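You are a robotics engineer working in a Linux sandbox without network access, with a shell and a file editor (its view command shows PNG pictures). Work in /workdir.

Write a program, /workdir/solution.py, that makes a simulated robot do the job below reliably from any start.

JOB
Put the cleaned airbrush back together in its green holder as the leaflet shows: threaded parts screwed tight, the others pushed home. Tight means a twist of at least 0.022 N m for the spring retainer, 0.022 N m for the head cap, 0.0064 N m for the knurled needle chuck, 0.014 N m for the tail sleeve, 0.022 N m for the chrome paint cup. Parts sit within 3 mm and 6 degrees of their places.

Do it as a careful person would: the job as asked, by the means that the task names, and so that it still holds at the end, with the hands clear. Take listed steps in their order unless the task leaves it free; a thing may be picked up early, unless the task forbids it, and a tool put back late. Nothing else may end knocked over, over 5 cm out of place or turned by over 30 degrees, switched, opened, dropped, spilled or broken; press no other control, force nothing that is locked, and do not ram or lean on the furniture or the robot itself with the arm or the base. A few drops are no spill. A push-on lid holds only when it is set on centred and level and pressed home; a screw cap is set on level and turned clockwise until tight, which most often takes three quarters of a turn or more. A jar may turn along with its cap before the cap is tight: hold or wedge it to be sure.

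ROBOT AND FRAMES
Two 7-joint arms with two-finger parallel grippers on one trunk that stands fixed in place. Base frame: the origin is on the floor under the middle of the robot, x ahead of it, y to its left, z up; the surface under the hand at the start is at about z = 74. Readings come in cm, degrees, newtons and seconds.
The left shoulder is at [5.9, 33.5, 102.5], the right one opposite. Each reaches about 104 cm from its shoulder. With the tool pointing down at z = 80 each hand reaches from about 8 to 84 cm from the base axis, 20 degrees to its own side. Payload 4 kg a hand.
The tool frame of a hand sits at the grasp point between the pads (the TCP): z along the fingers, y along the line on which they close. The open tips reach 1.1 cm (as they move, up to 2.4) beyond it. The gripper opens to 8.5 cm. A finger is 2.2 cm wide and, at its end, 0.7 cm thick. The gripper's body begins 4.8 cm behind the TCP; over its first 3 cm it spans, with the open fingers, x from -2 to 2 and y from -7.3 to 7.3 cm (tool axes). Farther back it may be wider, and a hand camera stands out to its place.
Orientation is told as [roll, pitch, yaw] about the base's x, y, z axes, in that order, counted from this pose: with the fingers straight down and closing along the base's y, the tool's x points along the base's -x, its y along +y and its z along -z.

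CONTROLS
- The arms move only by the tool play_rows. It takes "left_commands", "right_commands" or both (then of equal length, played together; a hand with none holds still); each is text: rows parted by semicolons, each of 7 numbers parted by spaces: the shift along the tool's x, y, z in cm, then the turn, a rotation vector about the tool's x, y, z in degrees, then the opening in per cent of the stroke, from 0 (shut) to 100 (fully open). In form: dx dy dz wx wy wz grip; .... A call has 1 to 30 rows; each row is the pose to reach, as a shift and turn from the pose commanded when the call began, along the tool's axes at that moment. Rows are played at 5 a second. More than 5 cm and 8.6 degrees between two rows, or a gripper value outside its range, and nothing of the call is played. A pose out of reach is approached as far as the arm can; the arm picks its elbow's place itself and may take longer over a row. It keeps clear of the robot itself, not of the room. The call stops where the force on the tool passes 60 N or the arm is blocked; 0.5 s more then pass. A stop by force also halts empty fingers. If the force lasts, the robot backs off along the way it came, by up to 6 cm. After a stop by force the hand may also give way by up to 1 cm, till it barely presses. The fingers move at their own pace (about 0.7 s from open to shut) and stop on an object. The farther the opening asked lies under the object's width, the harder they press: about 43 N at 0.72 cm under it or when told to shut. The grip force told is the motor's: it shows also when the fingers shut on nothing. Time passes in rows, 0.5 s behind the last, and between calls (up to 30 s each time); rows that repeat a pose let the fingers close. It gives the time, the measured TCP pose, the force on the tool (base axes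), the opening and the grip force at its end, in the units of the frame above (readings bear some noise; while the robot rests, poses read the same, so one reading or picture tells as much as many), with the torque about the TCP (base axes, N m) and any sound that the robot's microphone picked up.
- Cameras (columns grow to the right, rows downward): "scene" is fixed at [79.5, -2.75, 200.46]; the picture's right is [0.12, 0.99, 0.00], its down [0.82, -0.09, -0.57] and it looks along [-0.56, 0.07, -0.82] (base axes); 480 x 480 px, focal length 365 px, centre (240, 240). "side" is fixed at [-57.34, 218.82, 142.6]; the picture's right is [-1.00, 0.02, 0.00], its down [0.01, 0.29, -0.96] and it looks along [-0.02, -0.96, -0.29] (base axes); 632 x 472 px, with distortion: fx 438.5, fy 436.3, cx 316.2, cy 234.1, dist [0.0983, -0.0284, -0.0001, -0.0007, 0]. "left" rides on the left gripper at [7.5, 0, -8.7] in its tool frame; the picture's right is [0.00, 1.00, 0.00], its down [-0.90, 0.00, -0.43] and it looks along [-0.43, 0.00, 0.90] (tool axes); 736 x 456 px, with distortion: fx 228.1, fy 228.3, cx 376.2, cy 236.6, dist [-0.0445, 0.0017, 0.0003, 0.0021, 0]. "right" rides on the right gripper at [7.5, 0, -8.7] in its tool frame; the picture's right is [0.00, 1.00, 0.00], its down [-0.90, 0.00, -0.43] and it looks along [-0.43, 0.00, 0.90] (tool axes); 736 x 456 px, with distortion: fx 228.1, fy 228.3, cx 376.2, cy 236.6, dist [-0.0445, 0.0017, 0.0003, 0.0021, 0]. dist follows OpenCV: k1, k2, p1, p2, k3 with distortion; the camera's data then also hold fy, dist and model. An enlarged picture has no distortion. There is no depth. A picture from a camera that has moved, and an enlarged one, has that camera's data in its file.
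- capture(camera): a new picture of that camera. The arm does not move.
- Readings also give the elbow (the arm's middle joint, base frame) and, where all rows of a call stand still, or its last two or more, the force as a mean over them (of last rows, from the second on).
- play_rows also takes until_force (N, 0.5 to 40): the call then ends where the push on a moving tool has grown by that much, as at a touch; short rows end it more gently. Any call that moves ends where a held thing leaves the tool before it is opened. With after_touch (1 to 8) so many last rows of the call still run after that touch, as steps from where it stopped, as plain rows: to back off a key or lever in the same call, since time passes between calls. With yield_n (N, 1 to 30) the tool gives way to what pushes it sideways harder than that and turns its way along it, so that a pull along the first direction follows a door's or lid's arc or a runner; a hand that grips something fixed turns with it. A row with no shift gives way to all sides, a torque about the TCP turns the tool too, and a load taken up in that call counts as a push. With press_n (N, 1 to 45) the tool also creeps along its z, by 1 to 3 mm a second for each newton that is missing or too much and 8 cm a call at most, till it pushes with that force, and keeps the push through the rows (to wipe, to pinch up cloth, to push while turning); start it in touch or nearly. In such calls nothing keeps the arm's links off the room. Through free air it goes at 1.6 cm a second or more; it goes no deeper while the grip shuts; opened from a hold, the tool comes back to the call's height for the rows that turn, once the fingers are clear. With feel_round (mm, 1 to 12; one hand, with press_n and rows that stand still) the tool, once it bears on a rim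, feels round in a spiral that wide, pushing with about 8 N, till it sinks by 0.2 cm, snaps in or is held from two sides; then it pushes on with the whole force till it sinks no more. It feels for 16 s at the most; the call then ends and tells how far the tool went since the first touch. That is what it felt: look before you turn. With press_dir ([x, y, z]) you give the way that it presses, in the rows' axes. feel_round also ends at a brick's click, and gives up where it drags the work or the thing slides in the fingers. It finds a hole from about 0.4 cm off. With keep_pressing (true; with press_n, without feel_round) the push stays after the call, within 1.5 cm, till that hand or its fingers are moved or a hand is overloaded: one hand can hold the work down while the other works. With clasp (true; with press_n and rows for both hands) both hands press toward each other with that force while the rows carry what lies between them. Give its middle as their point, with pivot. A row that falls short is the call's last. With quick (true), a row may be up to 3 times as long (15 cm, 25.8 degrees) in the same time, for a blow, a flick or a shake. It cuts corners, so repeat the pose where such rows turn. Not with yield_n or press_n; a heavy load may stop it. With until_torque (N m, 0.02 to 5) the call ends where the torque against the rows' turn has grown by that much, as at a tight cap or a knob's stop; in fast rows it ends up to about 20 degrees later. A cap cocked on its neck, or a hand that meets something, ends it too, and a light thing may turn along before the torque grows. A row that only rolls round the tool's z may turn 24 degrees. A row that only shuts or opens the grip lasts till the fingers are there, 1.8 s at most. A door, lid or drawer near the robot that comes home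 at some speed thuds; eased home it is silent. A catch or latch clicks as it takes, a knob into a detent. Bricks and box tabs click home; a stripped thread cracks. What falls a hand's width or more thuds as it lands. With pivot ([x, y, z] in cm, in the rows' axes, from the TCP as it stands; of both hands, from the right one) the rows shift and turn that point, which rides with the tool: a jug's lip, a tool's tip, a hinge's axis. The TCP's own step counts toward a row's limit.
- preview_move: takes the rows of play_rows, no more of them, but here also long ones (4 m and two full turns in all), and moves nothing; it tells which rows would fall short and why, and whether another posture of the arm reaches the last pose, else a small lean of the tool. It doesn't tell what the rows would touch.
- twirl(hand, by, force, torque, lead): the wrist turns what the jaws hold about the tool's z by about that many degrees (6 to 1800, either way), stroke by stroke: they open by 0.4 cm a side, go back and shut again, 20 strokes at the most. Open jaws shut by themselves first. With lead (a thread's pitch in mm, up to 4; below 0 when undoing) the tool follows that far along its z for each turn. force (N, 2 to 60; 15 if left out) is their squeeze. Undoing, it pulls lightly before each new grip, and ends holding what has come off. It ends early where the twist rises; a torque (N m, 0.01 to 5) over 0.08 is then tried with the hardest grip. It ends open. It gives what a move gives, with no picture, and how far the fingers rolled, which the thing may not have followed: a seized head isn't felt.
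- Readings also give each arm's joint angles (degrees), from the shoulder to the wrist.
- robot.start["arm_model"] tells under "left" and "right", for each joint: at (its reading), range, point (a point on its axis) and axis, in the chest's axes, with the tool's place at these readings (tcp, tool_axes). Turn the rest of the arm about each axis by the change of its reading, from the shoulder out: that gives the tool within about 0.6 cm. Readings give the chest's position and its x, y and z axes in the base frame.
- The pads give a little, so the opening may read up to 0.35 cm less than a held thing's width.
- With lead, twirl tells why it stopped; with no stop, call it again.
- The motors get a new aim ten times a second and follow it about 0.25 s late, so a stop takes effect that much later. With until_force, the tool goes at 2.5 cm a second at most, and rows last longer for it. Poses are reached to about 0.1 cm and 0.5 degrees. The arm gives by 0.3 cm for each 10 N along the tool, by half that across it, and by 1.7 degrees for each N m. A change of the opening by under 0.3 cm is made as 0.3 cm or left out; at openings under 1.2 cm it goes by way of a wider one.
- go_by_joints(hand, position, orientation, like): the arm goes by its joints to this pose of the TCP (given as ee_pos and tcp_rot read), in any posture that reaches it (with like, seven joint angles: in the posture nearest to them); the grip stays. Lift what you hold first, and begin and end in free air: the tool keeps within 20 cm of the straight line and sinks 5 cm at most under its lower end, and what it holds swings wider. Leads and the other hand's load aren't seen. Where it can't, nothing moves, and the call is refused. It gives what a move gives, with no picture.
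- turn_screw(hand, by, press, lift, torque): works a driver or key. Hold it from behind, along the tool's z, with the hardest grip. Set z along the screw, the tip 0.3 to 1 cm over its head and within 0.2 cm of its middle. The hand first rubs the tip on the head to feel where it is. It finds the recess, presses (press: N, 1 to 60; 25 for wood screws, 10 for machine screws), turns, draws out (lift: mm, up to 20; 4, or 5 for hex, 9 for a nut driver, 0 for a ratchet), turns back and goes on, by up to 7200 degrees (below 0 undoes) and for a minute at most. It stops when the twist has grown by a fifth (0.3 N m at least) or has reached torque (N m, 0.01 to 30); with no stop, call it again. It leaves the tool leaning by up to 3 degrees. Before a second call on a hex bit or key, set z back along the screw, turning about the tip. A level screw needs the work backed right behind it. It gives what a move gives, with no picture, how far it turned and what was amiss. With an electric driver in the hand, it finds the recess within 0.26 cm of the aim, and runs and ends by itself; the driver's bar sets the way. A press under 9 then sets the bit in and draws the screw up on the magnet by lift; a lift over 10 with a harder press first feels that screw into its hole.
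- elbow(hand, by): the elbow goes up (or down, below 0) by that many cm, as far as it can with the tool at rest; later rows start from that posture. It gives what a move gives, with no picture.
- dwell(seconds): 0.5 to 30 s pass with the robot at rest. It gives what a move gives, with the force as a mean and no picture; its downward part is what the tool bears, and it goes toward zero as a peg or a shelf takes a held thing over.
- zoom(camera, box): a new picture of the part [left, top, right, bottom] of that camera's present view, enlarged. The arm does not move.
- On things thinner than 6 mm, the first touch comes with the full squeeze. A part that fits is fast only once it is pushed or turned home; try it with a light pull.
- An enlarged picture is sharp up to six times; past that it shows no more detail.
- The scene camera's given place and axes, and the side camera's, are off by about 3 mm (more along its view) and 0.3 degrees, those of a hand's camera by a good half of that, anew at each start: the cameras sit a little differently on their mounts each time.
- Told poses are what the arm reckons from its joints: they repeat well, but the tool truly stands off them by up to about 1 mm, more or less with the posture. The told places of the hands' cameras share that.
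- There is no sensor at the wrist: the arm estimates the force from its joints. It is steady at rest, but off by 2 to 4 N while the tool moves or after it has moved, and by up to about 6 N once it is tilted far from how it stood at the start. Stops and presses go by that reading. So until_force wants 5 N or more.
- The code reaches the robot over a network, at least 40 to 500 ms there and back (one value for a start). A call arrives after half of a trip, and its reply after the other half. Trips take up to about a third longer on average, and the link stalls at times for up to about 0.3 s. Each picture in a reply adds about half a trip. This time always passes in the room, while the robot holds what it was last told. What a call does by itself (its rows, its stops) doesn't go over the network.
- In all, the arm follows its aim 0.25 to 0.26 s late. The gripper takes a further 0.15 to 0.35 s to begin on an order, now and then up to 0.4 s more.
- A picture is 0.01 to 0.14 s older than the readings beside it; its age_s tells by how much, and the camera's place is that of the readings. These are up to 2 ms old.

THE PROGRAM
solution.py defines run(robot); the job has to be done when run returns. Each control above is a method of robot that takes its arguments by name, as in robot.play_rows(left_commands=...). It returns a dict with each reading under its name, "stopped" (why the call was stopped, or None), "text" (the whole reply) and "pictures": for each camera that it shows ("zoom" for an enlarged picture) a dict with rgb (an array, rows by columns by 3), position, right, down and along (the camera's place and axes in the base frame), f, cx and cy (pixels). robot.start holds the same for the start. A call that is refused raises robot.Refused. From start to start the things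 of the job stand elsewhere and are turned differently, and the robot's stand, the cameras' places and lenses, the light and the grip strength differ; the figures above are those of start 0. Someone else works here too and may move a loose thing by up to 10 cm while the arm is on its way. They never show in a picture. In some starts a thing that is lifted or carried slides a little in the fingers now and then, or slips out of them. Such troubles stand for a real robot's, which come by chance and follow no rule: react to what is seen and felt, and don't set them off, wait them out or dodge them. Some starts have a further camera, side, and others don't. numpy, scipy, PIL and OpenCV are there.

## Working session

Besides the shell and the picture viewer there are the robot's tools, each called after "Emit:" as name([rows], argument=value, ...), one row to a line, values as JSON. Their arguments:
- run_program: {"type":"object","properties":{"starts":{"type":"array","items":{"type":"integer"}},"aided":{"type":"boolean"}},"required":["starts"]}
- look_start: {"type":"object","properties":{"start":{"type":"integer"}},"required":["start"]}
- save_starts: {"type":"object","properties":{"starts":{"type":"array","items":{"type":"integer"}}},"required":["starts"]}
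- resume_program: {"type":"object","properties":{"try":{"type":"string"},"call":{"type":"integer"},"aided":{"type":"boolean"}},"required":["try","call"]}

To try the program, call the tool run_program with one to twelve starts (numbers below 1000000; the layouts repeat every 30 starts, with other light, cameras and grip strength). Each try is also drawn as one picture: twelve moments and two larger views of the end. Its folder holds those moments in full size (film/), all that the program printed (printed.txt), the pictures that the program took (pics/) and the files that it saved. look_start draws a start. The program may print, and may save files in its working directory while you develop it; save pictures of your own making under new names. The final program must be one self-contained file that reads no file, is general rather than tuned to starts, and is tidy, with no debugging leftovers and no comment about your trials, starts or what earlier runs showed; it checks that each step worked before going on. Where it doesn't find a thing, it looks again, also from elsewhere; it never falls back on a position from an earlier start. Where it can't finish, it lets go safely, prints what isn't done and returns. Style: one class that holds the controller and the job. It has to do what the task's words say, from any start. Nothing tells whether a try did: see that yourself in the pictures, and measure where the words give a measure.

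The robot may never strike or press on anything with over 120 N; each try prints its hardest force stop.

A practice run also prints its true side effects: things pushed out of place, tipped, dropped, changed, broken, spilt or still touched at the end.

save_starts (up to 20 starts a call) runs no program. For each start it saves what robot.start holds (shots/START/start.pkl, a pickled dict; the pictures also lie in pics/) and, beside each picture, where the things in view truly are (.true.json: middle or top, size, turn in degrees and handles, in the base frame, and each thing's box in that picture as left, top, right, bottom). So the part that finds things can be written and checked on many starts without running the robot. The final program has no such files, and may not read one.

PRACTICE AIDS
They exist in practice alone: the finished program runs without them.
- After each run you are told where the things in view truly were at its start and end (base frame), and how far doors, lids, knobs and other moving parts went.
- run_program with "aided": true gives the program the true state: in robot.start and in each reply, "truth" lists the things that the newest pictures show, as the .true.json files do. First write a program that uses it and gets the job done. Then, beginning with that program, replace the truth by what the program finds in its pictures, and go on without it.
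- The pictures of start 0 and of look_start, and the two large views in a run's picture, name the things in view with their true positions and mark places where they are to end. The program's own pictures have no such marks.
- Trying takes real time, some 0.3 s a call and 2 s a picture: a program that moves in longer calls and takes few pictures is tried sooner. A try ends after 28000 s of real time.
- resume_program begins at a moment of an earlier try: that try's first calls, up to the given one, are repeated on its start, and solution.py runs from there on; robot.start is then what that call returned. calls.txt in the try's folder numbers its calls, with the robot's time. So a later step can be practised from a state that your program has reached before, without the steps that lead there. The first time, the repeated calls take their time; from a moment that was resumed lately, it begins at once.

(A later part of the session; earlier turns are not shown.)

```bash
cd /workdir && cat src/05_shapes.py src/20_vision.py
```

```text
# ------------------------------------------------------------------------ shapes
# A model is a list of pieces in a thing's own axes. A turned piece is given by
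# its section, as (height, radius) corners; a block by its middle and its size.

def turned(section, at=(0, 0, 0), along=Z, drawn=True):
    section = np.array(section, float)
    low = section[:, 0].min()
    solid = np.zeros((round(np.ptp(section[:, 0]) * 100) + 3, round(section[:, 1].max() * 100) + 3), np.uint8)
    cv2.fillPoly(solid, [np.round((section - [low, 0])[:, ::-1] * 100 + [0, 1]).astype(np.int32)], 1)
    solid = cv2.erode(solid, np.ones((3, 3), np.uint8), borderType=cv2.BORDER_REPLICATE)
    axes = frame(along, X if abs(along[0]) < 0.9 else Y)
    return dict(section=section, solid=solid, low=low, at=np.array(at, float), axes=axes, drawn=drawn)


def block(at, size, drawn=True):
    return dict(half=np.array(size) / 2, at=np.array(at, float), axes=UPRIGHT, drawn=drawn)


def placed(model, at, axes=UPRIGHT, drawn=True):
    """The model as it stands in a wider frame."""
    return [dict(piece, at=at + axes @ piece["at"], axes=axes @ piece["axes"], drawn=piece["drawn"] and drawn)
            for piece in model]


def inside(piece, points):
    local = (points - piece["at"]) @ piece["axes"]
    if "half" in piece:
        return np.all(np.abs(local) < piece["half"] - 0.015, axis=-1)
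    rows, columns = piece["solid"].shape
    row = np.clip(np.round((local[..., 2] - piece["low"]) * 100 + 1), 0, rows - 1).astype(int)
    column = np.minimum(np.round(np.hypot(local[..., 0], local[..., 1]) * 100), columns - 1).astype(int)
    return piece["solid"][row, column] > 0


def dotted(start, end, spacing):
    count = int(round(np.linalg.norm(end - start) / spacing))
    shares = (np.arange(count)[:, None] + 0.5) / max(count, 1)
    return start + (end - start) * shares, np.tile(end - start, (count, 1))


def piece_edges(piece, eye, spacing):
    """Points on the rims and outlines of a piece, and the ways they run."""
    lines, axes = [], piece["axes"]
    if "half" in piece:
        for k in range(3):
            for signs in ((1, 1, 1), (1, 1, -1), (1, -1, 1), (1, -1, -1)):
                end = piece["half"] * np.roll(signs, k)
                lines.append(dotted(end * np.roll((-1, 1, 1), k), end, spacing))
    else:
        axes = frame(axes[:, 2], eye - piece["at"] + 1e-4)
        aside, _, above = (eye - piece["at"]) @ axes
        section = piece["section"]
        for (h0, r0), (h1, r1) in zip(section, section[1:]):
            cosine = (r0 + (r1 - r0) / (h1 - h0) * (above - h0)) / aside if h1 > h0 else 1
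            for sine in np.sqrt(max(0, 1 - cosine ** 2)) * np.array([-1, 1]) if abs(cosine) < 0.97 else []:
                lines.append(dotted(np.array([r0 * cosine, r0 * sine, h0]), np.array([r1 * cosine, r1 * sine, h1]), spacing))
        for before, (h, r), after in zip(section, section[1:], [*section[2:], section[1]]):
            if r > 0 and angle_between(np.array([h, r]) - before, after - [h, r]) > 42:
                t = np.linspace(0, 2 * np.pi, max(8, int(2 * np.pi * r / spacing)), endpoint=False)
                lines.append((np.c_[r * np.cos(t), r * np.sin(t), np.full_like(t, h)], np.c_[-np.sin(t), np.cos(t), 0 * t]))
    points, ways = (np.concatenate(column) for column in zip(*lines))
    return piece["at"] + points @ axes.T, ways @ axes.T / np.linalg.norm(ways, axis=1, keepdims=True)


def visible_edges(model, eye, spacing):
    edges = [piece_edges(piece, eye, spacing) for piece in model if piece["drawn"]]
    points, ways = (np.concatenate(column) for column in zip(*edges))
    sight = (eye - points) / np.linalg.norm(eye - points, axis=1, keepdims=True)
    probes = points[:, None] + sight[:, None] * np.geomspace(0.04, 12, 44)[:, None]
    seen = ~np.any([inside(piece, probes).any(axis=1) for piece in model], axis=0)
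    return points[seen], ways[seen]


def skin(model, spacing=0.3):
    """Points spread over the outside of a model."""
    eyes = [20 * unit(way) for way in ((1, 0, 0.1), (0, 1, 0.1), (0.1, 0, 1))]
    return np.concatenate([piece_edges(piece, piece["at"] + eye, spacing)[0] for piece in model for eye in eyes])


    @staticmethod
    def slopes(view, blur):
        picture = cv2.GaussianBlur(np.sqrt(view["rgb"].astype(np.float32) + 30) * 22, (0, 0), blur)
        return [cv2.Sobel(picture, cv2.CV_32F, *order, scale=1 / 8) for order in ((1, 0), (0, 1))]

    def edge_map(self, view, blur):
        """How clear an edge is at each pixel, and which way it runs (as a doubled angle)."""
        if blur not in view["edges"]:
            gx, gy = self.slopes(view, blur)
            xx, xy, yy = (gx * gx).sum(axis=2), (gx * gy).sum(axis=2), (gy * gy).sum(axis=2)
            energy = xx + yy
            floor = 6 * np.quantile(energy[::4, ::4], 0.3) + 0.5 / blur ** 2
            scale = 0.5 * energy + cv2.GaussianBlur(energy, (0, 0), 1.5 * blur) * 0.8 + floor
            edges = np.dstack([(xx - yy) / scale, 2 * xy / scale])
            for line, width in view.get("known lines", []):
                along = line[-1] - line[0]
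                angle = 2 * np.arctan2(along[0], -along[1])
                strip = cv2.polylines(np.zeros(scale.shape, np.uint8), [np.round(line).astype(np.int32)], False, 1, int(4 * blur + width))
                edges[(strip > 0) & (edges @ [np.cos(angle), np.sin(angle)] > 0.9 * np.linalg.norm(edges, axis=2))] = 0
            if "covered" in view:
                edges[view["covered"]] = 0
            view["edges"][blur] = edges
        return view["edges"][blur]

    def coils_filled(self, view, at, axes, any_way):
        """A view of the spring's side, with the gaps between its coils filled so that it has an outline."""
        if not 50 < angle_between(view["place"] - at, axes[:, 2]) < 130:
            return view
        pitch = self.project(view, at + COIL_PITCH * axes[:, 2]) - self.project(view, at)
        ways = np.eye(2) if any_way else [unit(pitch)]
        half = int(np.linalg.norm(pitch) / 2) + 1
        places = np.stack(np.meshgrid(*[np.arange(-half, half + 1)] * 2), axis=-1)
        brush = (np.linalg.norm(places, axis=-1) <= half) & (any_way | (np.abs(places @ [ways[0][1], -ways[0][0]]) < 0.8))
        picture = cv2.GaussianBlur(view["rgb"].astype(np.float32), (0, 0), 1.2)
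        slopes = np.stack([cv2.Sobel(picture, -1, *order) for order in ((1, 0), (0, 1))], axis=-1) @ np.transpose(ways)
        solid = np.minimum(2 * np.linalg.norm(slopes, axis=(2, 3)), 255).astype(np.uint8)
        for step in (cv2.MORPH_CLOSE, cv2.MORPH_OPEN):
            solid = cv2.morphologyEx(solid, step, brush.astype(np.uint8))
        return dict(view, rgb=np.dstack([solid] * 3), edges={})

    def drawing(self, view, model, pixels):
        """The model's edges that a view should show: points, and their doubled angles in the picture.

        The view may name things that hide the model, and the part of it that counts.
        """
        middle = np.mean([piece["at"] for piece in model if piece["drawn"]], axis=0)
        spacing = pixels * np.linalg.norm(middle - view["place"]) / view["focal"][0]
        points, ways = visible_edges(model + view["hiding"], view["place"], spacing)
        spots = self.project(view, points)
        runs = self.project(view, points + 0.01 * ways) - spots
        lengths = np.linalg.norm(runs, axis=1)
        within = np.all((spots > 0) & (spots < view["rgb"].shape[1::-1]), axis=1) & (lengths > 1e-6)
        if "near" in view:
            within &= np.linalg.norm(points - view["near"][0], axis=1) < view["near"][1]
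        angles = 2 * np.arctan2(runs[within, 0], -runs[within, 1])
        spots, lengths = spots[within], lengths[within] * spacing / 0.01
        crowding = np.exp(-spatial.distance.cdist(spots, spots, "sqeuclidean") / pixels ** 2) @ lengths
        weights = lengths / np.maximum(crowding, 1.77 * pixels)
        return points[within], np.c_[np.cos(angles), np.sin(angles)] * weights[:, None] / max(weights.sum(), 1e-6)

    def agreement(self, view, spots, angles, blur):
        """How well the picture's edges agree with drawn ones: near 1 at best, about 0 by chance."""
        if not len(angles):
            return np.zeros(spots.shape[:-2])
        flat = spots.reshape(-1, len(angles), 2).astype(np.float32)
        found = np.concatenate([cv2.remap(self.edge_map(view, blur), flat[k:k + 20000], None, cv2.INTER_LINEAR)
                                for k in range(0, len(flat), 20000)])
        return (found.reshape(len(flat), -1) @ angles.ravel().astype(np.float32)).reshape(spots.shape[:-2])

    def sweep(self, views, model, at, shifts, blur):
        """The model's agreement with the views at each of these small shifts from where it stands."""
        total = np.zeros(len(shifts))
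        for view in views:
            points, angles = self.drawing(view, model, 3 * blur)
            moves = (self.project(view, at + shifts) - self.project(view, at)) / blur
            low = np.floor(moves.min(axis=0))
            grid = np.stack(np.meshgrid(*(np.arange(a, b + 2) for a, b in zip(low, moves.max(axis=0)))), axis=-1)
            spots = self.project(view, points).astype(np.float32) + (grid[:, :, None] * blur).astype(np.float32)
            total += ndimage.map_coordinates(self.agreement(view, spots, angles, blur), (moves - low).T[::-1], order=1)
        return total / len(views)

    def fit(self, views, model, at, axes, shifts, turns=(), guesses=None):
        """Finds a model near a pose. Gives its place, its axes and how well it agrees with the views.

        shifts are the ways in which it may stand off, each as long as it may be off; turns are
        rotation vectors about its middle, likewise. Guessed poses take the place of the turns' steps.
        """
        shifts, turns = np.reshape(shifts, (-1, 3)), np.reshape(turns, (-1, 3))
        if model is PARTS["spring"]:
            views = [self.coils_filled(view, at, axes, any_way=bool(guesses)) for view in views]
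        outside = skin([piece for piece in model if piece["drawn"]], 0.1)
        middle = (outside.min(axis=0) + outside.max(axis=0)) / 2
        model, size = placed(model, -middle), np.linalg.norm(outside - middle, axis=1).max()
        pixel = min(np.linalg.norm(at - view["place"]) / view["focal"][0] for view in views)
        spans = np.r_[np.linalg.norm(shifts, axis=1), np.radians(np.linalg.norm(turns, axis=1)) * size] / pixel
        for blur in (2.0, 3.0, 4.5, 7.0, 10.0):
            counts = np.ceil(spans / blur / np.r_[[1.2] * len(shifts), [3.0] * len(turns)])
            steps = 2 * counts + 1
            if np.prod(steps[:len(shifts)]) < 60000 and (blur * pixel > 0.14 if guesses else np.prod(steps[len(shifts):]) < 60):
                break
        offsets, options = lattice(shifts, counts[:len(shifts)]), []
        poses = [(place + turned_axes @ middle, turned_axes) for place, turned_axes in guesses or []]
        for place, tried in poses or [(at + axes @ middle, spun(step) @ axes) for step in lattice(turns, counts[len(shifts):])]:
            scores = self.sweep(views, placed(model, place, tried), place, offsets, blur)
            options.append((place + offsets[scores.argmax()], tried, scores.max()))
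        moves = np.r_[np.c_[shifts, 0 * shifts], np.c_[0 * turns, turns]] / spans[:, None]
        options = sorted(options, key=lambda option: -option[2])[:3]
        at, axes, _ = max((self.polish(views, model, *option[:2], moves, blur) for option in options), key=lambda option: option[2])
        if len(views) > 1:
            at, views = self.reconcile(views, model, at, axes, shifts)
        if blur > 5:
            at, axes, _ = self.polish(views, model, at, axes, moves, 3.0)
        at, axes, score = self.polish(views, model, at, axes, moves, 2.0)
        at, axes, _ = self.polish(views, model, at, axes, moves, 1.2)
        return at - axes @ middle, axes, score

    def reconcile(self, views, model, at, axes, shifts):
        """Told poses are a little off, each in its own way. Gives the place that suits all views best,
        and the views moved so that each shows the model there."""
        offs, weights = [], []
        for view in views:
            found, _, score = self.fit([view], model, at, axes, across(at - view["place"], 0.16))
            c, s = self.drawing(view, placed(model, found, axes), 6)[1].sum(axis=0)
            plane = frame(at - view["place"], view["axes"][:, 0])[:, :2]
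            offs.append(found - at)
            weights.append(plane @ [[1 + c, s], [s, 1 - c]] @ plane.T * max(score, 0.01) ** 2)
        ways = shifts / np.linalg.norm(shifts, axis=1, keepdims=True)
        pull = sum(weight @ off for weight, off in zip(weights, offs))
        shift = np.linalg.solve(ways @ sum(weights) @ ways.T + 0.003 * np.eye(len(ways)), ways @ pull) @ ways
        return at + shift, [dict(view, place=view["place"] + shift - off) for view, off in zip(views, offs)]

    def polish(self, views, model, at, axes, moves, blur):
        """Climbs to the best agreement nearby; moves are shifts and turns of about a pixel."""
        drawings = [self.drawing(view, placed(model, at, axes), 2 * blur) for view in views]

        def mismatch(amounts):
            move = amounts @ moves
            scores = [self.agreement(view, self.project(view, at + move[:3] + (points - at) @ spun(move[3:]).T), angles, blur)
                      for view, (points, angles) in zip(views, drawings)]
            return 0.0005 * (amounts @ amounts) / blur ** 2 - np.mean(scores)

        simplex = np.r_[np.zeros((1, len(moves))), np.eye(len(moves)) * blur]
        best = optimize.minimize(mismatch, simplex[0], method="Nelder-Mead",
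                                 options=dict(initial_simplex=simplex, xatol=0.1, fatol=1e-4))
        move = best.x @ moves
        return at + move[:3], spun(move[3:]) @ axes, -best.fun

    def calibrate(self, hand):
        """Learns how a hand's camera sits on its mount from where it shows the finger pads, if it shows them clearly."""
        self.mount[hand] = np.zeros(6)
        self.move(hand, opening=2.2, rest=2)
        place, axes = self.pose(hand)
        view = dict(self.look(hand, place + axes @ [1.1, 0, 0.3]), hiding=[])
        pads, sight = pad_faces(self.width(hand)), unit(place - view["place"])
        at = max((self.fit([view], pads, place + depth * sight, axes, across(sight, 0.6)) for depth in np.linspace(-0.7, 0.7, 11)),
                 key=lambda found: found[2])[0]
        at, seen, score = self.fit([view], pads, at, axes, 0.05 * axes.T, 0.2 * axes.T[::2])
        camera, camera_axes = view["told"]
        back = axes @ seen.T
        slant = Rotation.from_matrix(camera_axes.T @ back @ camera_axes).as_rotvec(degrees=True)
        if score < 0.8 or np.linalg.norm(slant) > 0.8:
            return False
        self.mount[hand] = np.r_[camera_axes.T @ (place + back @ (camera - at) - camera), slant]
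        return True
```

```bash
cd /workdir && cat src/30_survey.py; cat dev/t_drop.py
```

```text
    # ----------------------------------------------------------- finding things

    def on_board(self, u, v, height=0.0):
        origin, axes = self.board
        return origin + np.stack(np.broadcast_arrays(u, v, height), axis=-1) @ axes.T

    def board_place(self, point):
        origin, axes = self.board
        return (point - origin) @ axes

    def ground(self, points):
        """The height of what lies under these points: the holder's foot, the board or the table."""
        height = np.where(np.all(np.abs(self.board_place(points)[..., :2]) < BOARD_SIZE / 2, axis=-1), BOARD_TOP, TABLE_TOP)
        if "holder" not in self.loose:
            return height
        at, axes = self.loose["holder"]
        return np.where(np.all(np.abs((points - at) @ axes)[..., :2] < FOOT_SIZE[:2] / 2, axis=-1), BOARD_TOP + FOOT_SIZE[2], height)

    def flattened(self, view, points):
        """The colours that a view shows at a grid of points; black where it shows none."""
        return cv2.remap(view["rgb"], self.project(view, points).astype(np.float32), None, cv2.INTER_LINEAR).astype(np.float32)

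    def find_mat(self, views):
        """The board's rough pose, from the blue mat on it."""
        xs, ys = np.meshgrid(np.arange(15, 85, 0.25), np.arange(-65, 65, 0.25))
        points = np.stack([xs, ys, np.full_like(xs, BOARD_TOP)], axis=-1)
        plans = [self.flattened(view, points) for view in views]
        blue = np.any([plan[..., 2] - plan[..., 0] > 0.05 * plan.sum(axis=-1) + 6 for plan in plans], axis=0)
        patches, count = ndimage.label(ndimage.binary_opening(blue, iterations=3))
        if not count:
            return None
        mat = points[patches == np.bincount(patches.ravel())[1:].argmax() + 1]
        middle, size, angle = cv2.minAreaRect(mat[:, :2].astype(np.float32))
        if np.abs(sorted(size) - MAT_SIZE[:2]).max() > 2.5:
            return None
        axes = turn(Z, (angle + 90 * (size[0] > size[1]) + 90) % 180 - 90)
        return np.r_[middle, BOARD_TOP] - axes @ MAT_MIDDLE, axes

    def find_board(self):
        for ahead in (36, 48, 28):
            for hand in HANDS:
                self.travel(hand, [ahead, 24 * SIDE[hand], 104], TOOL_DOWN)
            self.board = self.find_mat([self.look(hand) for hand in HANDS])
            if self.board:
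                break
        else:
            raise Trouble("the board is not to be seen")
        self.loose = {name: (self.on_board(*STANDS[name][0]), UPRIGHT) for name in STANDS}

    def calibrate_cameras(self):
        for hand in HANDS:
            for u, v in ((-9, 15), (-12, 19), (-7, 22)):
                self.travel(hand, self.on_board(u, v * SIDE[hand], 21), TOOL_DOWN)
                if self.calibrate(hand):
                    break
            else:
                raise Trouble(f"the {hand} camera doesn't show its fingers clearly")

    def step_aside(self, hand, aside=40):
        place = self.on_board(0, aside * SIDE[hand], 31)
        if np.linalg.norm(self.aim[hand][0] - place) > 1:
            self.release_barrel(hand)
            self.reach(hand, place, TOOL_DOWN)

    def overview(self, aside):
        """A picture of each half of the board, from which the board's own pose is renewed."""
        for hand in sorted(HANDS, key=lambda hand: SIDE[hand] * self.board_place(self.aim[hand][0])[1]):
            self.step_aside(hand, aside)
        views = [self.look(hand, self.on_board(-5, (aside - 2) * SIDE[hand]), 2.0) for hand in HANDS]
        model = FIXTURES + [block(MAT_MIDDLE, MAT_SIZE)]
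        at, axes, score = self.fit([dict(view, hiding=[]) for view in views], model, *self.board, [2 * X, 2 * Y], [2 * Z])
        if score > 0.25:
            for name in self.loose:
                if self.on_stand(name):
                    self.loose[name] = at + axes @ STANDS[name][0], UPRIGHT
            self.board = at, axes
        if "holder" in self.loose:
            at, axes, score = self.fit(views, self.model("holder"), *self.loose["holder"], [1.5 * X, 1.5 * Y], [8 * Z])
            if score > 0.3:
                self.loose["holder"] = at, axes
        if self.table_edge is None:
            edge = np.r_[self.on_board(-20, 0)[:2], TABLE_TOP]
            self.table_edge = self.fit(views, [block((0, 0, 0), (0.002, 70, 0.002))], edge, UPRIGHT, [3.5 * X])[0][0]
        return views

    def give_up_place(self, name, trouble):
        """Forgets where a thing was taken to be, and ends the step."""
        self.refuted.append((name, skin(placed(MODELS[name], *self.loose.pop(name))).mean(axis=0)))
        raise Trouble(trouble)

    def on_stand(self, name):
        return name in STANDS and np.linalg.norm(self.board_place(self.loose[name][0]) - STANDS[name][0]) < 0.8

    def seat(self, name, short=0.0):
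        """A part's pose on the barrel, that far short of its seat, in the barrel's axes."""
        at, out, _ = SEATS[name]
        return at + out * short, frame(out, X)

    def airbrush(self, without=None):
        """The barrel with the parts that are on it."""
        return BARREL + [piece for name, short in self.short.items() if name != without
                         for piece in placed(PARTS[name], *self.seat(name, short))]

    def model(self, name):
        if name == "holder" and self.barrel:
            return HOLDER + placed(self.airbrush(), BARREL_HEIGHT * Z)
        return MODELS[name]

    def scenery(self, without=None):
        """The pieces of everything whose place is known, as things that hide others."""
        pieces = placed(FIXTURES, *self.board, False)
        for name, pose in self.loose.items():
            if name != without:
                pieces += placed(self.model(name), *pose, False)
        return pieces

    def among(self, views, point, pieces):
        """The views, with those of the pieces that stand near a point hiding what is behind them."""
        near = [dict(piece, drawn=False) for piece in pieces if np.linalg.norm(piece["at"] - point) < 11]
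        return [dict(view, hiding=view["hiding"] + near) for view in views]

    def without_borders(self, views):
        """The views, with the straight borders of the table, the board, the mat and the holder's foot left out of account."""
        lines = [(np.array([[self.table_edge, y, TABLE_TOP] for y in (-60, 60)]), 0.4)]
        plates = [(self.board, MAT_MIDDLE, MAT_SIZE[:2], 0.4), (self.board, 0, BOARD_SIZE, 0.4)]
        if "holder" in self.loose:
            plates += [(self.loose["holder"], level * FOOT_SIZE * Z, FOOT_SIZE[:2], 0.7) for level in (0, 1)]
        for (at, axes), middle, size, width in plates:
            corners = at + (middle + size / 2 * [(1, 1), (1, -1), (-1, -1), (-1, 1), (1, 1)] @ np.eye(2, 3)) @ axes.T
            lines += [(corners[k:k + 2], width) for k in range(4)]
        marked = []
        for view in views:
            known = []
            for line, width in lines:
                points = dotted(*line, 0.5)[0]
                depths = (points - view["place"]) @ view["axes"][:, 2]
                if np.sum(depths > 5) > 1:
                    known.append((self.project(view, points[depths > 5]), width * view["focal"][0] / np.median(depths[depths > 5])))
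            marked.append({**view, "edges": {}, "known lines": known})
        return marked

    def unexplained(self, view):
        """The view, with all that known things show in it left out of account. Things may lie on the holder's foot."""
        covered = np.zeros(view["rgb"].shape[:2], np.uint8)
        for piece in self.scenery():
            if not np.array_equal(piece.get("half"), FOOT_SIZE / 2):
                cv2.fillPoly(covered, [cv2.convexHull(np.round(self.project(view, skin([piece], 0.15))).astype(np.int32))], 1)
        return dict(self.without_borders([view])[0], covered=cv2.dilate(covered, np.ones((9, 9))) > 0)

    def odd_spots(self, view, size):
        """Places where sharp edges that no known thing explains crowd together over about this size, with how plainly they do."""
        rows, columns = np.indices(view["rgb"].shape[:2])
        rays = np.dstack([(np.dstack([columns, rows]) - view["centre"]) / view["focal"], np.ones(rows.shape)]) @ view["axes"].T
        points = view["place"] + rays * (BOARD_TOP - view["place"][2]) / rays[..., 2:]
        places = self.board_place(points)[..., :2]
        about = (points[..., 0] > self.table_edge) & (places[..., 0] < LEAFLET_FOOT - 1) & (np.abs(places[..., 1]) < 42)
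        about &= np.any(np.abs(places - LABEL_MIDDLE) > LABEL_SIZE / 2, axis=-1)
        sharp = np.clip(np.linalg.norm(self.slopes(view, 1.0), axis=(0, 3)) / 8 - 1, 0, 1)
        edges = self.edge_map(self.unexplained(view), 1.0) * (sharp * about)[..., None]
        crowd = cv2.GaussianBlur(np.dstack([np.linalg.norm(edges, axis=2), edges]), (0, 0), 2.5 + 2.2 * size)
        strength = crowd[..., 0] - 0.7 * np.linalg.norm(crowd[..., 1:], axis=2)
        peaks = (strength == ndimage.maximum_filter(strength, int(12 * size) + 7)) & (strength > 0.01)
        return [(strength[k], points[k]) for k in map(tuple, np.argwhere(peaks))]

    def resting_poses(self, name, spot, eye):
        """The ways in which a thing may lie so that it shows at this spot, in groups that look alike."""
        if name == "holder":
            groups = [[turn(Z, yaw + half) for yaw in range(0, 180, 6)] for half in (0, 180)]
        elif name == "barrel":
            groups = [[turn(Z, yaw) @ turn(Y, side) for yaw in range(0, 360, 8)] for side in (90, -90)]
        else:
            step = min(16, 72 / length_of(name))
            groups = [[turn(Z, yaw) @ turn(Y, tilt) for yaw in np.arange(0, 360, step / (np.sin(np.radians(tilt)) + 0.01))]
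                      for tilt in RESTING_TILTS[name]]
        outside = skin(MODELS[name])

        def resting(axes, ground):
            points = outside @ axes.T
            middle = (points.min(axis=0) + points.max(axis=0)) / 2 if name != "holder" else 1.6 * Z
            height = ground + middle[2] - points[:, 2].min()
            return spot + (eye - spot) * (height - spot[2]) / (eye - spot)[2] - middle, axes

        grounds = np.unique(self.ground(spot + lattice(0.8 * np.eye(2, 3), (1, 1))))
        return [[resting(axes, ground) for axes in group] for group in groups for ground in grounds]

    def may_rest(self, name, at, axes):
        """Whether a thing may rest at this pose: on something, and not within another thing."""
        points = at + skin(MODELS[name]) @ axes.T
        heights = points[:, 2] - self.ground(points)
        sunk = np.any([inside(piece, points) for piece in self.scenery()], axis=0) | (heights < -0.2)
        return sunk.mean() < 0.25 and heights.min() < 0.5

    def shown_share(self, view, model):
        """How much of a model a view shows past the things that hide it."""
        return len(self.drawing(view, model, 6)[0]) / max(1, len(self.drawing(dict(view, hiding=[]), model, 6)[0]))

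    def recognise(self, names, spot, hand, eye):
        """Enlarges a spot in both hands' cameras. Gives what these things might be there: names, poses and scores."""
        big = names[0] in ("holder", "barrel", "needle")
        views = [self.look(h, spot + Z, 4 if big else 6) for h in (hand, OTHER[hand])]
        near, far = map(self.unexplained, self.among(views, spot, self.scenery()))
        options = []
        for name in names:
            reach = 4.0 if name == "holder" else 1.6 + np.ptp(skin(MODELS[name]), axis=0).max() / 3
            turns = [8 * Z] if big else [10 * X, 10 * Y, 10 * Z]
            for guesses in self.resting_poses(name, spot, eye):
                at, axes, score = self.fit([near], self.model(name), *guesses[0], [reach * X, reach * Y], turns, guesses)
                if score > 0.8 * CLEAR[name] and self.may_rest(name, at, axes):
                    check = self.fit([far], self.model(name), at, axes, [0.5 * X, Y])[2]
                    shares = np.array([self.shown_share(view, placed(self.model(name), at, axes)) for view in (near, far)]) * [2, 1]
                    options.append((name, (at, axes), shares @ [score, check] / max(shares.sum(), 2.2)))
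        return options

    def back_on_stand(self, name):
        """The part as it would stand on its stand, with how well both hands' cameras show it there."""
        at = self.on_board(*STANDS[name][0])
        views = self.among([self.look(hand, at + Z * length_of(name) / 2) for hand in HANDS], at, self.scenery())
        return name, (at, UPRIGHT), np.mean([self.fit([view], PARTS[name], at, UPRIGHT, [0.4 * X, 0.4 * Y])[2] for view in views])

    def search(self, views, names, size, likeliest):
        """Enlarges the spots that stand out most, near where these things were last, till they are beyond doubt.

        Notes the likeliest pose of each. A place where a thing was looked for in vain counts for less.
        """
        def note(options):
            for name, pose, score in sorted(options, key=lambda option: -option[2])[:1]:
                middle = skin(placed(MODELS[name], *pose)).mean(axis=0)
                score *= 0.8 ** sum(other == name and np.linalg.norm(middle - place) < 3 for other, place in self.refuted)
                if score > likeliest[name][0]:
                    likeliest[name] = score, pose
                if score > CLEAR[name] + 0.12:
                    self.loose[name] = pose

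        def promise(spot):
            away = min(np.linalg.norm((spot[1] - self.last_seen.get(name, spot[1]))[:2]) for name in wanted)
            return spot[0] / (1 + away ** 2 / 200)

        for name in names:
            if name in STANDS and np.linalg.norm((self.board_place(self.last_seen[name]) - STANDS[name][0])[:2]) < 5:
                note([self.back_on_stand(name)])
        tried = []
        while (wanted := [name for name in names if name not in self.loose]) and len(tried) < 7:
            spots = [(*spot, view["hand"], view["place"]) for view in views for spot in self.odd_spots(view, size)
                     if all(np.linalg.norm(spot[1] - other) > 1.5 for other in tried)]
            if not spots:
                break
            _, spot, hand, eye = max(spots, key=promise)
            tried.append(spot)
            note(self.recognise(wanted, spot, hand, eye))

    def find(self, *names):
        """Looks all over the board for things whose place isn't known, from elsewhere too if need be."""
        likeliest = {name: (0, None) for name in names}
        for aside, margin in ((17, 0.03), (25, 0.0), (9, -0.1)):
            views = self.overview(aside)
            for kind, size in SEARCH_ORDER:
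                wanted = [name for name in kind if name in names and name not in self.loose]
                self.search(views, wanted, size, likeliest)
                self.loose.update({name: likeliest[name][1] for name in wanted if likeliest[name][0] > CLEAR[name] + margin})
            if all(name in self.loose for name in names):
                return
        raise Trouble("not to be found: " + ", ".join(name for name in names if name not in self.loose))
exec(open('/workdir/dev/off.py').read())
import collections
rng = np.random.default_rng(int(sys.argv[3]) if len(sys.argv) > 3 else 0)
S = pickle.load(open('runs/058_start8/state_158.pkl','rb'))
class Got(Exception): pass
class K(AirbrushJob):
    def __init__(s): s.__dict__.update(J.__dict__); s.__dict__.update(pickle.loads(pickle.dumps(S))); s.ev = []
    def pose(s, h): return s.aim[h]
    def step_aside(s, *a): pass
    def grasp(s, hand, name, grip, grips):
        if sys._getframe(1).f_code.co_name == 'pick_up': raise Got
        s.holding[hand] = name, within(grip[:2], s.loose.pop(name)), grip[2]; s.aim[hand] = grip[:2]; s.ev.append(name[:2] + '%.0f' % angle_between(grip[1][:, 2], -Z))
    def shift(s, *a, **k): pass
    def put_down(s, hand, spot, degrees=0.0):
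        name = s.held(hand); s.loose[name] = s.moved_to(name, s.held_pose(hand), spot, degrees); s.holding[hand] = None
    def find(s, *names): s.loose.update({n: s.true[n] for n in names})
    def give_up_place(s, name, t): s.true[name] = s.loose[name]; super().give_up_place(name, t)
order = list(SEATS)
def scene(name):
    j = K(); j.steadying = None; d = np.array([rng.uniform(-2, 15), rng.uniform(-10, 10), 0]); j.true = {}
    j.board = j.board[0] + d, j.board[1]; j.loose = {n: (p + d, a) for n, (p, a) in j.loose.items()}; j.barrel = j.barrel[0] + d, j.barrel[1]; j.table_edge += d[0]
    for h in HANDS: j.aim[h] = j.on_board(0, 40 * SIDE[h], 31), TOOL_DOWN
    for n in order[:order.index(name)]: j.loose.pop(n); j.short[n] = 0; j.done.append(n)
    j.loose.pop(name); return j
if __name__ == '__main__':
  for name in sys.argv[1].split(','):
    res = collections.Counter(); t0 = time.time(); bad = []
    for k in range(int(sys.argv[2])):
        j = scene(name); out = SEATS[name][1]; hands = HANDS if out[2] else ["left" if out[1] > 0 else "right"]
        home = np.array(STANDS[name][0][:2]) if name in STANDS else np.array([4., rng.choice([-28, 28])])
        goal = np.array(WORK_PLACE) + [0, SEATS[name][0][1] + out[1] * 7]
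        while True:
            spot = home + (goal - home) * rng.uniform(0, 1) + rng.normal(0, 3, 2); tilt = rng.choice([t for t in RESTING_TILTS[name] if 60 < t < 120 or name in ('lid', 'cup')])
            axes = turn(Z, rng.uniform(0, 360)) @ turn(Y, tilt); a, x = j.moved_to(name, (0, axes), spot); g = j.ground(j.on_board(*spot)); a = a + (g - BOARD_TOP) * Z
            pts = a + skin(MODELS[name], 0.1) @ x.T
            if spot[0] > -18 and not np.any([inside(p, pts) for p in j.scenery()]) and (pts[:, 2] - j.ground(pts)).min() > -0.05: break
        j.loose[name] = a, x; last = ''
        for count in range(5):
            try: j.set_up(); j.pick_up(name, hands)
            except Got: res['ok' + ''.join(' ' + e for e in j.ev)] += 1; break
            except Trouble as t: last = str(t)[:16]
        else: res['FAIL'] += 1; bad.append('%.1f,%.1f t%d h%.0f %s %s' % (*spot, tilt, heading(x[:, 2]), {74.0: 'table', 74.9: 'board'}.get(float(g), 'foot'), j.ev[:3]))
    print(name, dict(res), '%.1fs' % ((time.time() - t0) / (k + 1)), *bad, sep='\n    ' if 0 else ' ; ', flush=True)
```

```bash
cd /workdir && for d in runs/057_start* runs/058_start*; do echo "== $d $(tail -1 $d/log.txt | cut -c1-90)"; grep -h "TROUBLE\|GAVE UP" $d/log.txt | sed 's/^ *//' | cut -c1-100 | head -14; done 2>&1 | head -170
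```

```text
== runs/057_start0 #1552 == state end real 8400 cpu 353 sim 3011 [4.9, -3.79, 123.0] [21.01, -22.1, 140.3]
#169 TROUBLE the barrel doesn't go into the holder ['seat_barrel']
#336 TROUBLE the tube hung askew in the fingers ['line_up']
#353 TROUBLE the tube is not where it was ['locate', 'give_up_place']
#719 TROUBLE the retainer doesn't go in ['enter', 'work_in']
#903 TROUBLE the retainer isn't on the barrel ['measure_short']
#920 TROUBLE no hand can move the retainer ['put_elsewhere', 'carry', 'give_up_place']
#954 TROUBLE no hand can move the retainer ['put_elsewhere', 'carry', 'give_up_place']
#954 GAVE UP retainer
#1199 TROUBLE the fingers meet 0.00 cm on the needle, not 0.14 ['squeeze']
#1232 TROUBLE the needle is not where it was ['locate', 'give_up_place']
#1249 TROUBLE the needle is not where it was ['locate', 'give_up_place']
#1272 TROUBLE the needle is not where it was ['locate', 'give_up_place']
#1274 GAVE UP needle
#1337 TROUBLE the chuck isn't on the barrel ['measure_short']
== runs/057_start11 #1009 == state end real 6817 cpu 167 sim 2593 [11.81, 13.61, 139.4] [40.79, -43.99, 123.41
== runs/057_start14 #1235 == state end real 8404 cpu 264 sim 2774 [8.0, 10.92, 138.3] [47.61, -38.8, 104.9]
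#546 TROUBLE the retainer doesn't go in ['enter', 'work_in']
#739 TROUBLE the nozzle isn't on the barrel ['measure_short']
#765 TROUBLE no hand can move the nozzle ['put_elsewhere', 'carry', 'give_up_place']
#817 TROUBLE no hand can move the nozzle ['put_elsewhere', 'carry', 'give_up_place']
#904 TROUBLE the nozzle is not where it was ['locate', 'give_up_place']
#906 GAVE UP nozzle
== runs/057_start15 #1373 == state end real 8414 cpu 201 sim 2912 [14.4, 11.62, 137.7] [41.79, -52.79, 92.7]
#254 TROUBLE the seat of the tube doesn't show ['sight']
#287 TROUBLE the seat of the tube doesn't show ['sight']
#321 TROUBLE the tube doesn't show in the fingers ['measure_held']
#567 TROUBLE stopped in row 3 (right hand): the arm was blocked (upper arm on something outside); th
#711 TROUBLE the nozzle doesn't go in ['enter', 'work_in']
#835 TROUBLE the nozzle doesn't go in ['enter', 'work_in']
#1016 TROUBLE the nozzle doesn't go in ['enter', 'work_in']
#1034 GAVE UP nozzle
== runs/057_start17 #1141 == state end real 8400 cpu 192 sim 2853 [17.28, 10.0, 135.83] [47.2, -32.79, 110.81]
#738 TROUBLE the nozzle doesn't go in ['enter', 'work_in']
#802 TROUBLE the nozzle isn't on the barrel ['measure_short']
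#836 TROUBLE the nozzle is not where it was ['locate', 'give_up_place']
#901 TROUBLE the nozzle is not where it was ['locate', 'give_up_place']
#903 GAVE UP nozzle
== runs/057_start19 #1009 == state end real 7216 cpu 178 sim 2386 [8.3, 18.39, 141.9] [42.39, -41.4, 121.91]
#836 TROUBLE the cup is not where it was ['locate', 'give_up_place']
== runs/057_start2 #1358 == state end real 8401 cpu 167 sim 2668 [15.31, 15.29, 139.51] [21.71, -24.0, 140.51
#238 TROUBLE the tube hung askew in the fingers ['line_up']
#623 TROUBLE the retainer doesn't go in ['enter', 'work_in']
#786 TROUBLE the retainer isn't on the barrel ['measure_short']
#1071 TROUBLE the nozzle doesn't go in ['enter', 'work_in']
#1205 TROUBLE the nozzle doesn't go in ['enter', 'work_in']
#1333 TROUBLE the nozzle doesn't go in ['enter', 'work_in']
== runs/057_start3 #1393 == state end real 8431 cpu 266 sim 3204 [11.2, 12.99, 139.21] [44.71, -44.4, 90.29]
#283 TROUBLE the tube has left the fingers ['slide_in', 'move', 'play', 'check_hold']
#359 TROUBLE the tube is not where it was ['locate', 'give_up_place']
#415 TROUBLE no hand can move the tube ['put_elsewhere', 'carry', 'give_up_place']
#478 TROUBLE the tube is not where it was ['locate', 'give_up_place']
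#480 GAVE UP tube
#632 TROUBLE stopped in row 3 (right hand): the arm was blocked (upper arm on something outside); th
#784 TROUBLE the nozzle doesn't go in ['enter', 'work_in']
#912 TROUBLE the nozzle doesn't go in ['enter', 'work_in']
#1124 TROUBLE the nozzle doesn't go in ['enter', 'work_in']
#1141 GAVE UP nozzle
== runs/057_start4 #1807 == state end real 8405 cpu 2462 sim 4988 [12.3, 12.19, 138.62] [11.09, -16.18, 140.6
#296 TROUBLE the tube hung askew in the fingers ['line_up']
#576 TROUBLE the nozzle has left the fingers ['approach_seat', 'move', 'play', 'check_hold']
#617 TROUBLE the nozzle is not where it was ['locate', 'give_up_place']
#686 TROUBLE the nozzle is not where it was ['locate', 'give_up_place']
#777 TROUBLE the nozzle is not where it was ['locate', 'give_up_place']
#779 GAVE UP nozzle
#788 TROUBLE the holder is not where it was ['locate', 'give_up_place']
#880 TROUBLE the fingers meet 0.00 cm on the barrel, not 1.30 ['squeeze']
#897 TROUBLE the fingers meet 0.00 cm on the barrel, not 1.30 ['squeeze']
#953 TROUBLE the fingers meet 0.00 cm on the barrel, not 1.30 ['squeeze']
#965 GAVE UP cap
#991 TROUBLE the holder is not where it was ['locate', 'give_up_place']
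#1046 TROUBLE the holder is not where it was ['locate', 'give_up_place']
#1093 TROUBLE not to be found: holder ['find']
== runs/057_start6 #1386 == state end real 8406 cpu 355 sim 3250 [13.3, 14.6, 139.59] [46.38, -30.49, 114.1]
#513 TROUBLE the nozzle isn't on the barrel ['measure_short']
#574 TROUBLE no hand can move the nozzle ['put_elsewhere', 'carry', 'give_up_place']
#637 TROUBLE the nozzle is not where it was ['locate', 'give_up_place']
#702 TROUBLE the nozzle is not where it was ['locate', 'give_up_place']
#704 GAVE UP nozzle
#776 TROUBLE the cap isn't on the barrel ['measure_short']
#827 TROUBLE the cap had to be moved first ['pick_up']
== runs/057_start8 #1242 == state end real 7412 cpu 212 sim 2871 [34.8, 54.09, 124.7] [9.19, -10.78, 138.1]
#289 TROUBLE the tube hung askew in the fingers ['line_up']
#306 TROUBLE the tube is not where it was ['locate', 'give_up_place']
#879 TROUBLE stopped in row 2 (right hand): the arm was blocked (upper arm on something outside); th
#1014 TROUBLE stopped in row 7 (right hand): the arm was blocked (upper arm on something outside); t
== runs/057_start9 #1631 == state end real 8402 cpu 1616 sim 3934 [20.49, 15.69, 138.02] [20.5, -16.5, 138.4]
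#538 TROUBLE the nozzle isn't on the barrel ['measure_short']
#599 TROUBLE no hand can move the nozzle ['put_elsewhere', 'carry', 'give_up_place']
#653 TROUBLE not to be found: nozzle ['find']
#716 TROUBLE the nozzle is not where it was ['locate', 'give_up_place']
#718 GAVE UP nozzle
#791 TROUBLE the cap isn't on the barrel ['measure_short']
#1094 TROUBLE the fingers meet 0.00 cm on the needle, not 0.14 ['squeeze']
#1138 TROUBLE the needle had to be moved first ['pick_up']
#1169 TROUBLE the fingers meet 0.00 cm on the needle, not 0.14 ['squeeze']
#1169 TROUBLE the fingers meet 0.00 cm on the needle, not 0.14 ['grasp', 'give_up_place']
#1177 TROUBLE no hand can move the needle ['put_elsewhere', 'carry', 'give_up_place']
#1177 GAVE UP needle
#1202 TROUBLE the holder is not where it was ['locate', 'give_up_place']
#1239 TROUBLE the holder is not where it was ['locate', 'give_up_place']
== runs/058_start0 #838 == state end real 3302 cpu 112 sim 1228 [44.61, 46.78, 111.92] [10.2, -7.99, 136.01]
#617 TROUBLE the nozzle doesn't go in ['enter']
== runs/058_start10 #558 == state end real 2149 cpu 71 sim 914 [15.81, 7.49, 134.49] [19.3, -20.21, 140.31]
#503 TROUBLE the nozzle doesn't show before its seat ['enter', 'mouth', 'sight_mouth']
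#556 TROUBLE the nozzle hung askew in the fingers ['line_up']
#558 GAVE UP nozzle
== runs/058_start14 #773 == state end real 3230 cpu 68 sim 1211 [18.21, 5.09, 131.49] [18.71, -19.61, 140.3]
#451 TROUBLE the nozzle doesn't show before its seat ['enter', 'mouth', 'sight_mouth']
#755 TROUBLE the nozzle doesn't go in ['enter']
#773 GAVE UP nozzle
== runs/058_start15 #450 == state end real 1799 cpu 73 sim 777 [22.7, 5.5, 129.61] [20.0, -21.49, 140.5]
#301 TROUBLE the nozzle doesn't show before its seat ['enter', 'mouth', 'sight_mouth']
#431 TROUBLE the nozzle doesn't show before its seat ['enter', 'mouth', 'sight_mouth']
#450 GAVE UP nozzle
== runs/058_start17 #485 == state end real 2837 cpu 54 sim 928 [37.59, 58.8, 112.91] [15.9, -1.48, 128.58]
== runs/058_start2 #662 == state end real 2812 cpu 66 sim 935 [21.69, 3.11, 127.62] [22.5, -24.29, 140.2]
#312 TROUBLE the nozzle doesn't show before its seat ['fit_part', 'enter', 'mouth', 'sight_mouth']
#644 TROUBLE the nozzle doesn't go in ['enter']
#662 GAVE UP nozzle
== runs/058_start3 #550 == state end real 3302 cpu 81 sim 1265 [31.79, 64.81, 112.31] [8.91, -0.21, 128.71]
== runs/058_start4 #451 == state end real 2364 cpu 70 sim 965 [43.3, 50.22, 111.59] [10.61, -8.2, 136.2]
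== runs/058_start6 #406 == state end real 2325 cpu 79 sim 944 [37.01, 59.2, 113.39] [14.4, -0.89, 128.39]
== runs/058_start7 #807 == state end real 3305 cpu 69 sim 1296 [44.8, 45.2, 113.2] [10.7, -10.4, 137.69]
#778 TROUBLE the nozzle doesn't go in ['enter']
== runs/058_start8 #484 == state end real 2489 cpu 85 sim 1019 [40.11, 55.4, 112.7] [9.01, -5.2, 133.9]
== runs/058_start9 #739 == state end real 3322 cpu 84 sim 1180 [40.4, 55.49, 111.48] [16.7, -4.71, 131.71]
#444 TROUBLE the nozzle doesn't show before its seat ['enter', 'mouth', 'sight_mouth']
```

```bash
cd /workdir && for d in runs/057_start* runs/058_start*; do awk -v d=$(basename $d) '/ fit_part /{p=$3} /heard/{s=$0; sub(/.*heard/,"",s); gsub(/^[^a-z]*/,"",s); n=$1; o=o" | "p" "n" "substr(s,1,38)} END{print d, o}' $d/log.txt | sed 's/a snap[^|]*/snap /g; s/a short //g' | cut -c1-520; done | head -14; grep -h heard runs/057_start8/log.txt | sed 's/^ *//' | cut -c1-150 | head -12
```

```text
057_start0  | trigger #263 snap | tube #442 snap | retainer #889 pop | nozzle #1022 snap
057_start11  | trigger #190 snap | tube #261 snap | nozzle #484 snap | needle #663 snap | chuck #709 pop | chuck #713 snap | lid #1002 snap
057_start14  | trigger #194 snap | tube #273 snap | needle #1116 snap | chuck #1162 pop
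057_start15  | trigger #196 snap | tube #431 snap | needle #1194 snap | chuck #1246 pop
057_start17  | trigger #159 snap | tube #232 snap | needle #1084 snap | chuck #1139 pop
057_start19  | trigger #206 snap | tube #274 snap | nozzle #471 snap | needle #647 snap | chuck #697 pop | chuck #701 snap | lid #1002 snap
057_start2  | trigger #168 snap | tube #343 snap | retainer #623 pop | retainer #842 thud
057_start3  | trigger #214 snap | needle #1326 snap | chuck #1381 pop | fingers rolled: 31.0 | stopped: 
057_start4  | trigger #218 snap | tube #398 snap
057_start6  | trigger #216 snap | tube #297 snap | cap #872 thud | needle #1026 snap | chuck #1074 pop
057_start8  | trigger #213 snap | tube #414 snap | nozzle #613 snap | needle #788 snap | lid #1235 snap
057_start9  | trigger #191 snap | tube #261 snap
058_start0  | tube #261 snap
058_start10 
#213 >> heard: snap
#414 >> heard: snap
#613 >> heard: snap
#788 >> heard: snap
#1235 >> heard: snap
```

```bash
cd /workdir && sed -n '/ fit_part needle/,/ fit_part tail/p' runs/057_start19/log.txt | sed 's/^ *//' | grep -v "== state\|fit[0-9]" | cut -c1-170 | sed -n '12,75p'; grep -n -i "needle" runs/057_start19/printed.txt | head -5; ls runs/057_start19 | grep -v "fit\|state"
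```

```text
#608 locate holder
#608 -> [34.16 10.34 78.61] t0.0 h87.5 true [34.1, 10.3, 78.5] y-93 t0
#612 locate holder
#612 -> [34.15 10.34 78.61] t0.0 h87.5 true [34.1, 10.3, 78.5] y-93 t0
#613 squeeze left barrel 1.3
#614 -> l [34.18, 10.82, 83.98] F [-0.6 -0.3 -0.9] w 1.27 50 [-0.1, -0.1, 87.8] [ 76.  33.  53. 121. 142. -44. -86.]
#614 line_up right needle
#619 sight right needle
#626 measure_held right
#626 -> in hand [ 0.06 -0.04  9.32] [-0.    0.01 -1.  ] [33.67 -1.61 82.15] t90.0 h267.6 true [33.6, -1.7, 82.1] y-3 t90
#626 enter right needle
#628 slide_in right needle 4.0599035290737
#628 creep right needle 4.0599035290737 5
#635 -> push 0.8 short 3.98 [33.71  2.62 82.15] dF [ 0.9 -0.9 -0.6] w 0.13
#635 push_home right needle 18
#635 creep right needle 4.0599035290737 12
#635 -> push 0.8 short 3.98 [33.71  2.62 82.15] dF [ 0.9 -0.9 -0.6] w 0.13
#637 grip_again right needle
#639 squeeze right needle 0.14
#640 -> r [33.6, -1.35, 82.25] F [ 0.4 -0.8 -0.4] w 0.13 43 [-28.6, 90.0, -120.9] [-10.  82. -13. 128.  89. -76.  29.]
#640 slide_in right needle 0.3
#640 creep right needle 0.3 5
#647 >> heard: snap
#647 -> push 4.0 short 0.33 [33.77  2.31 82.32] dF [ 1.4 -4.1  4.1] w 0.13
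#647 push_home right needle 24
#647 creep right needle -0.28 9
#649 -> push 11.0 short 0.33 [33.79  2.33 82.32] dF [  0.2 -11.    4.9] w 0.13
#652 measure_short right needle
#653 -> short 0.31 [34.03  9.65 82.24] t90.0 h267.8 true [34.0, 9.5, 82.1] y-2 t90 barrel [34.05 10.31 82.24] true [34.1, 10.8, 80.6] y2 t90
#654 set_up
#654 move_holder
#654 fit_part chuck
#654 take chuck
#654 pick_up chuck
#654 grasp right chuck
#665 locate chuck
#665 -> [ 43.81 -16.91  77.18] t0.0 h0.0 true [43.8, -16.9, 77.1] y-89 t0
#669 locate chuck
#669 -> [ 43.77 -16.89  77.18] t0.0 h0.0 true [43.8, -16.9, 77.1] y-89 t0
#675 squeeze right chuck 0.88
#676 -> r [43.71, -16.87, 79.19] F [-0.8  2.3  1.1] w 0.83 50 [-0.1, 0.2, -15.1] [ 57.  44.  51. 114. 132. -46.   8.]
#678 steady_barrel left
#678 line_up right chuck
#683 sight right chuck
#690 measure_held right
#690 -> in hand [-0.1  -0.03  2.84] [ 0.  0. -1.] [33.72  1.59 82.21] t90.1 h267.9 true [33.7, 1.4, 82.1] y178 t90
#690 enter right chuck
#693 slide_in right chuck 0.3
#693 creep right chuck 0.3 5
#697 >> heard: pop
#698 -> push 0.3 short 0.13 [33.83  3.18 82.25] dF [-0.5 -0.2 -1.7] w 0.83
#698 screw_tight right chuck
#698 creep right chuck 0.0 4
#700 -> push 5.7 short 0.14 [33.84  3.24 82.25] dF [-1.1 -5.7 -1.4] w 0.83
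#701 >> heard: snap
#703 >> strokes: 2
#705 >> strokes: 2
#707 >> strokes: 2
#709 >> strokes: 2
#711 >> strokes: 2
#713 >> strokes: 2
#715 >> strokes: 2
#717 >> strokes: 2
#719 >> strokes: 2
calls.txt
film
film.png
log.txt
pics
printed.txt
solution.py
```

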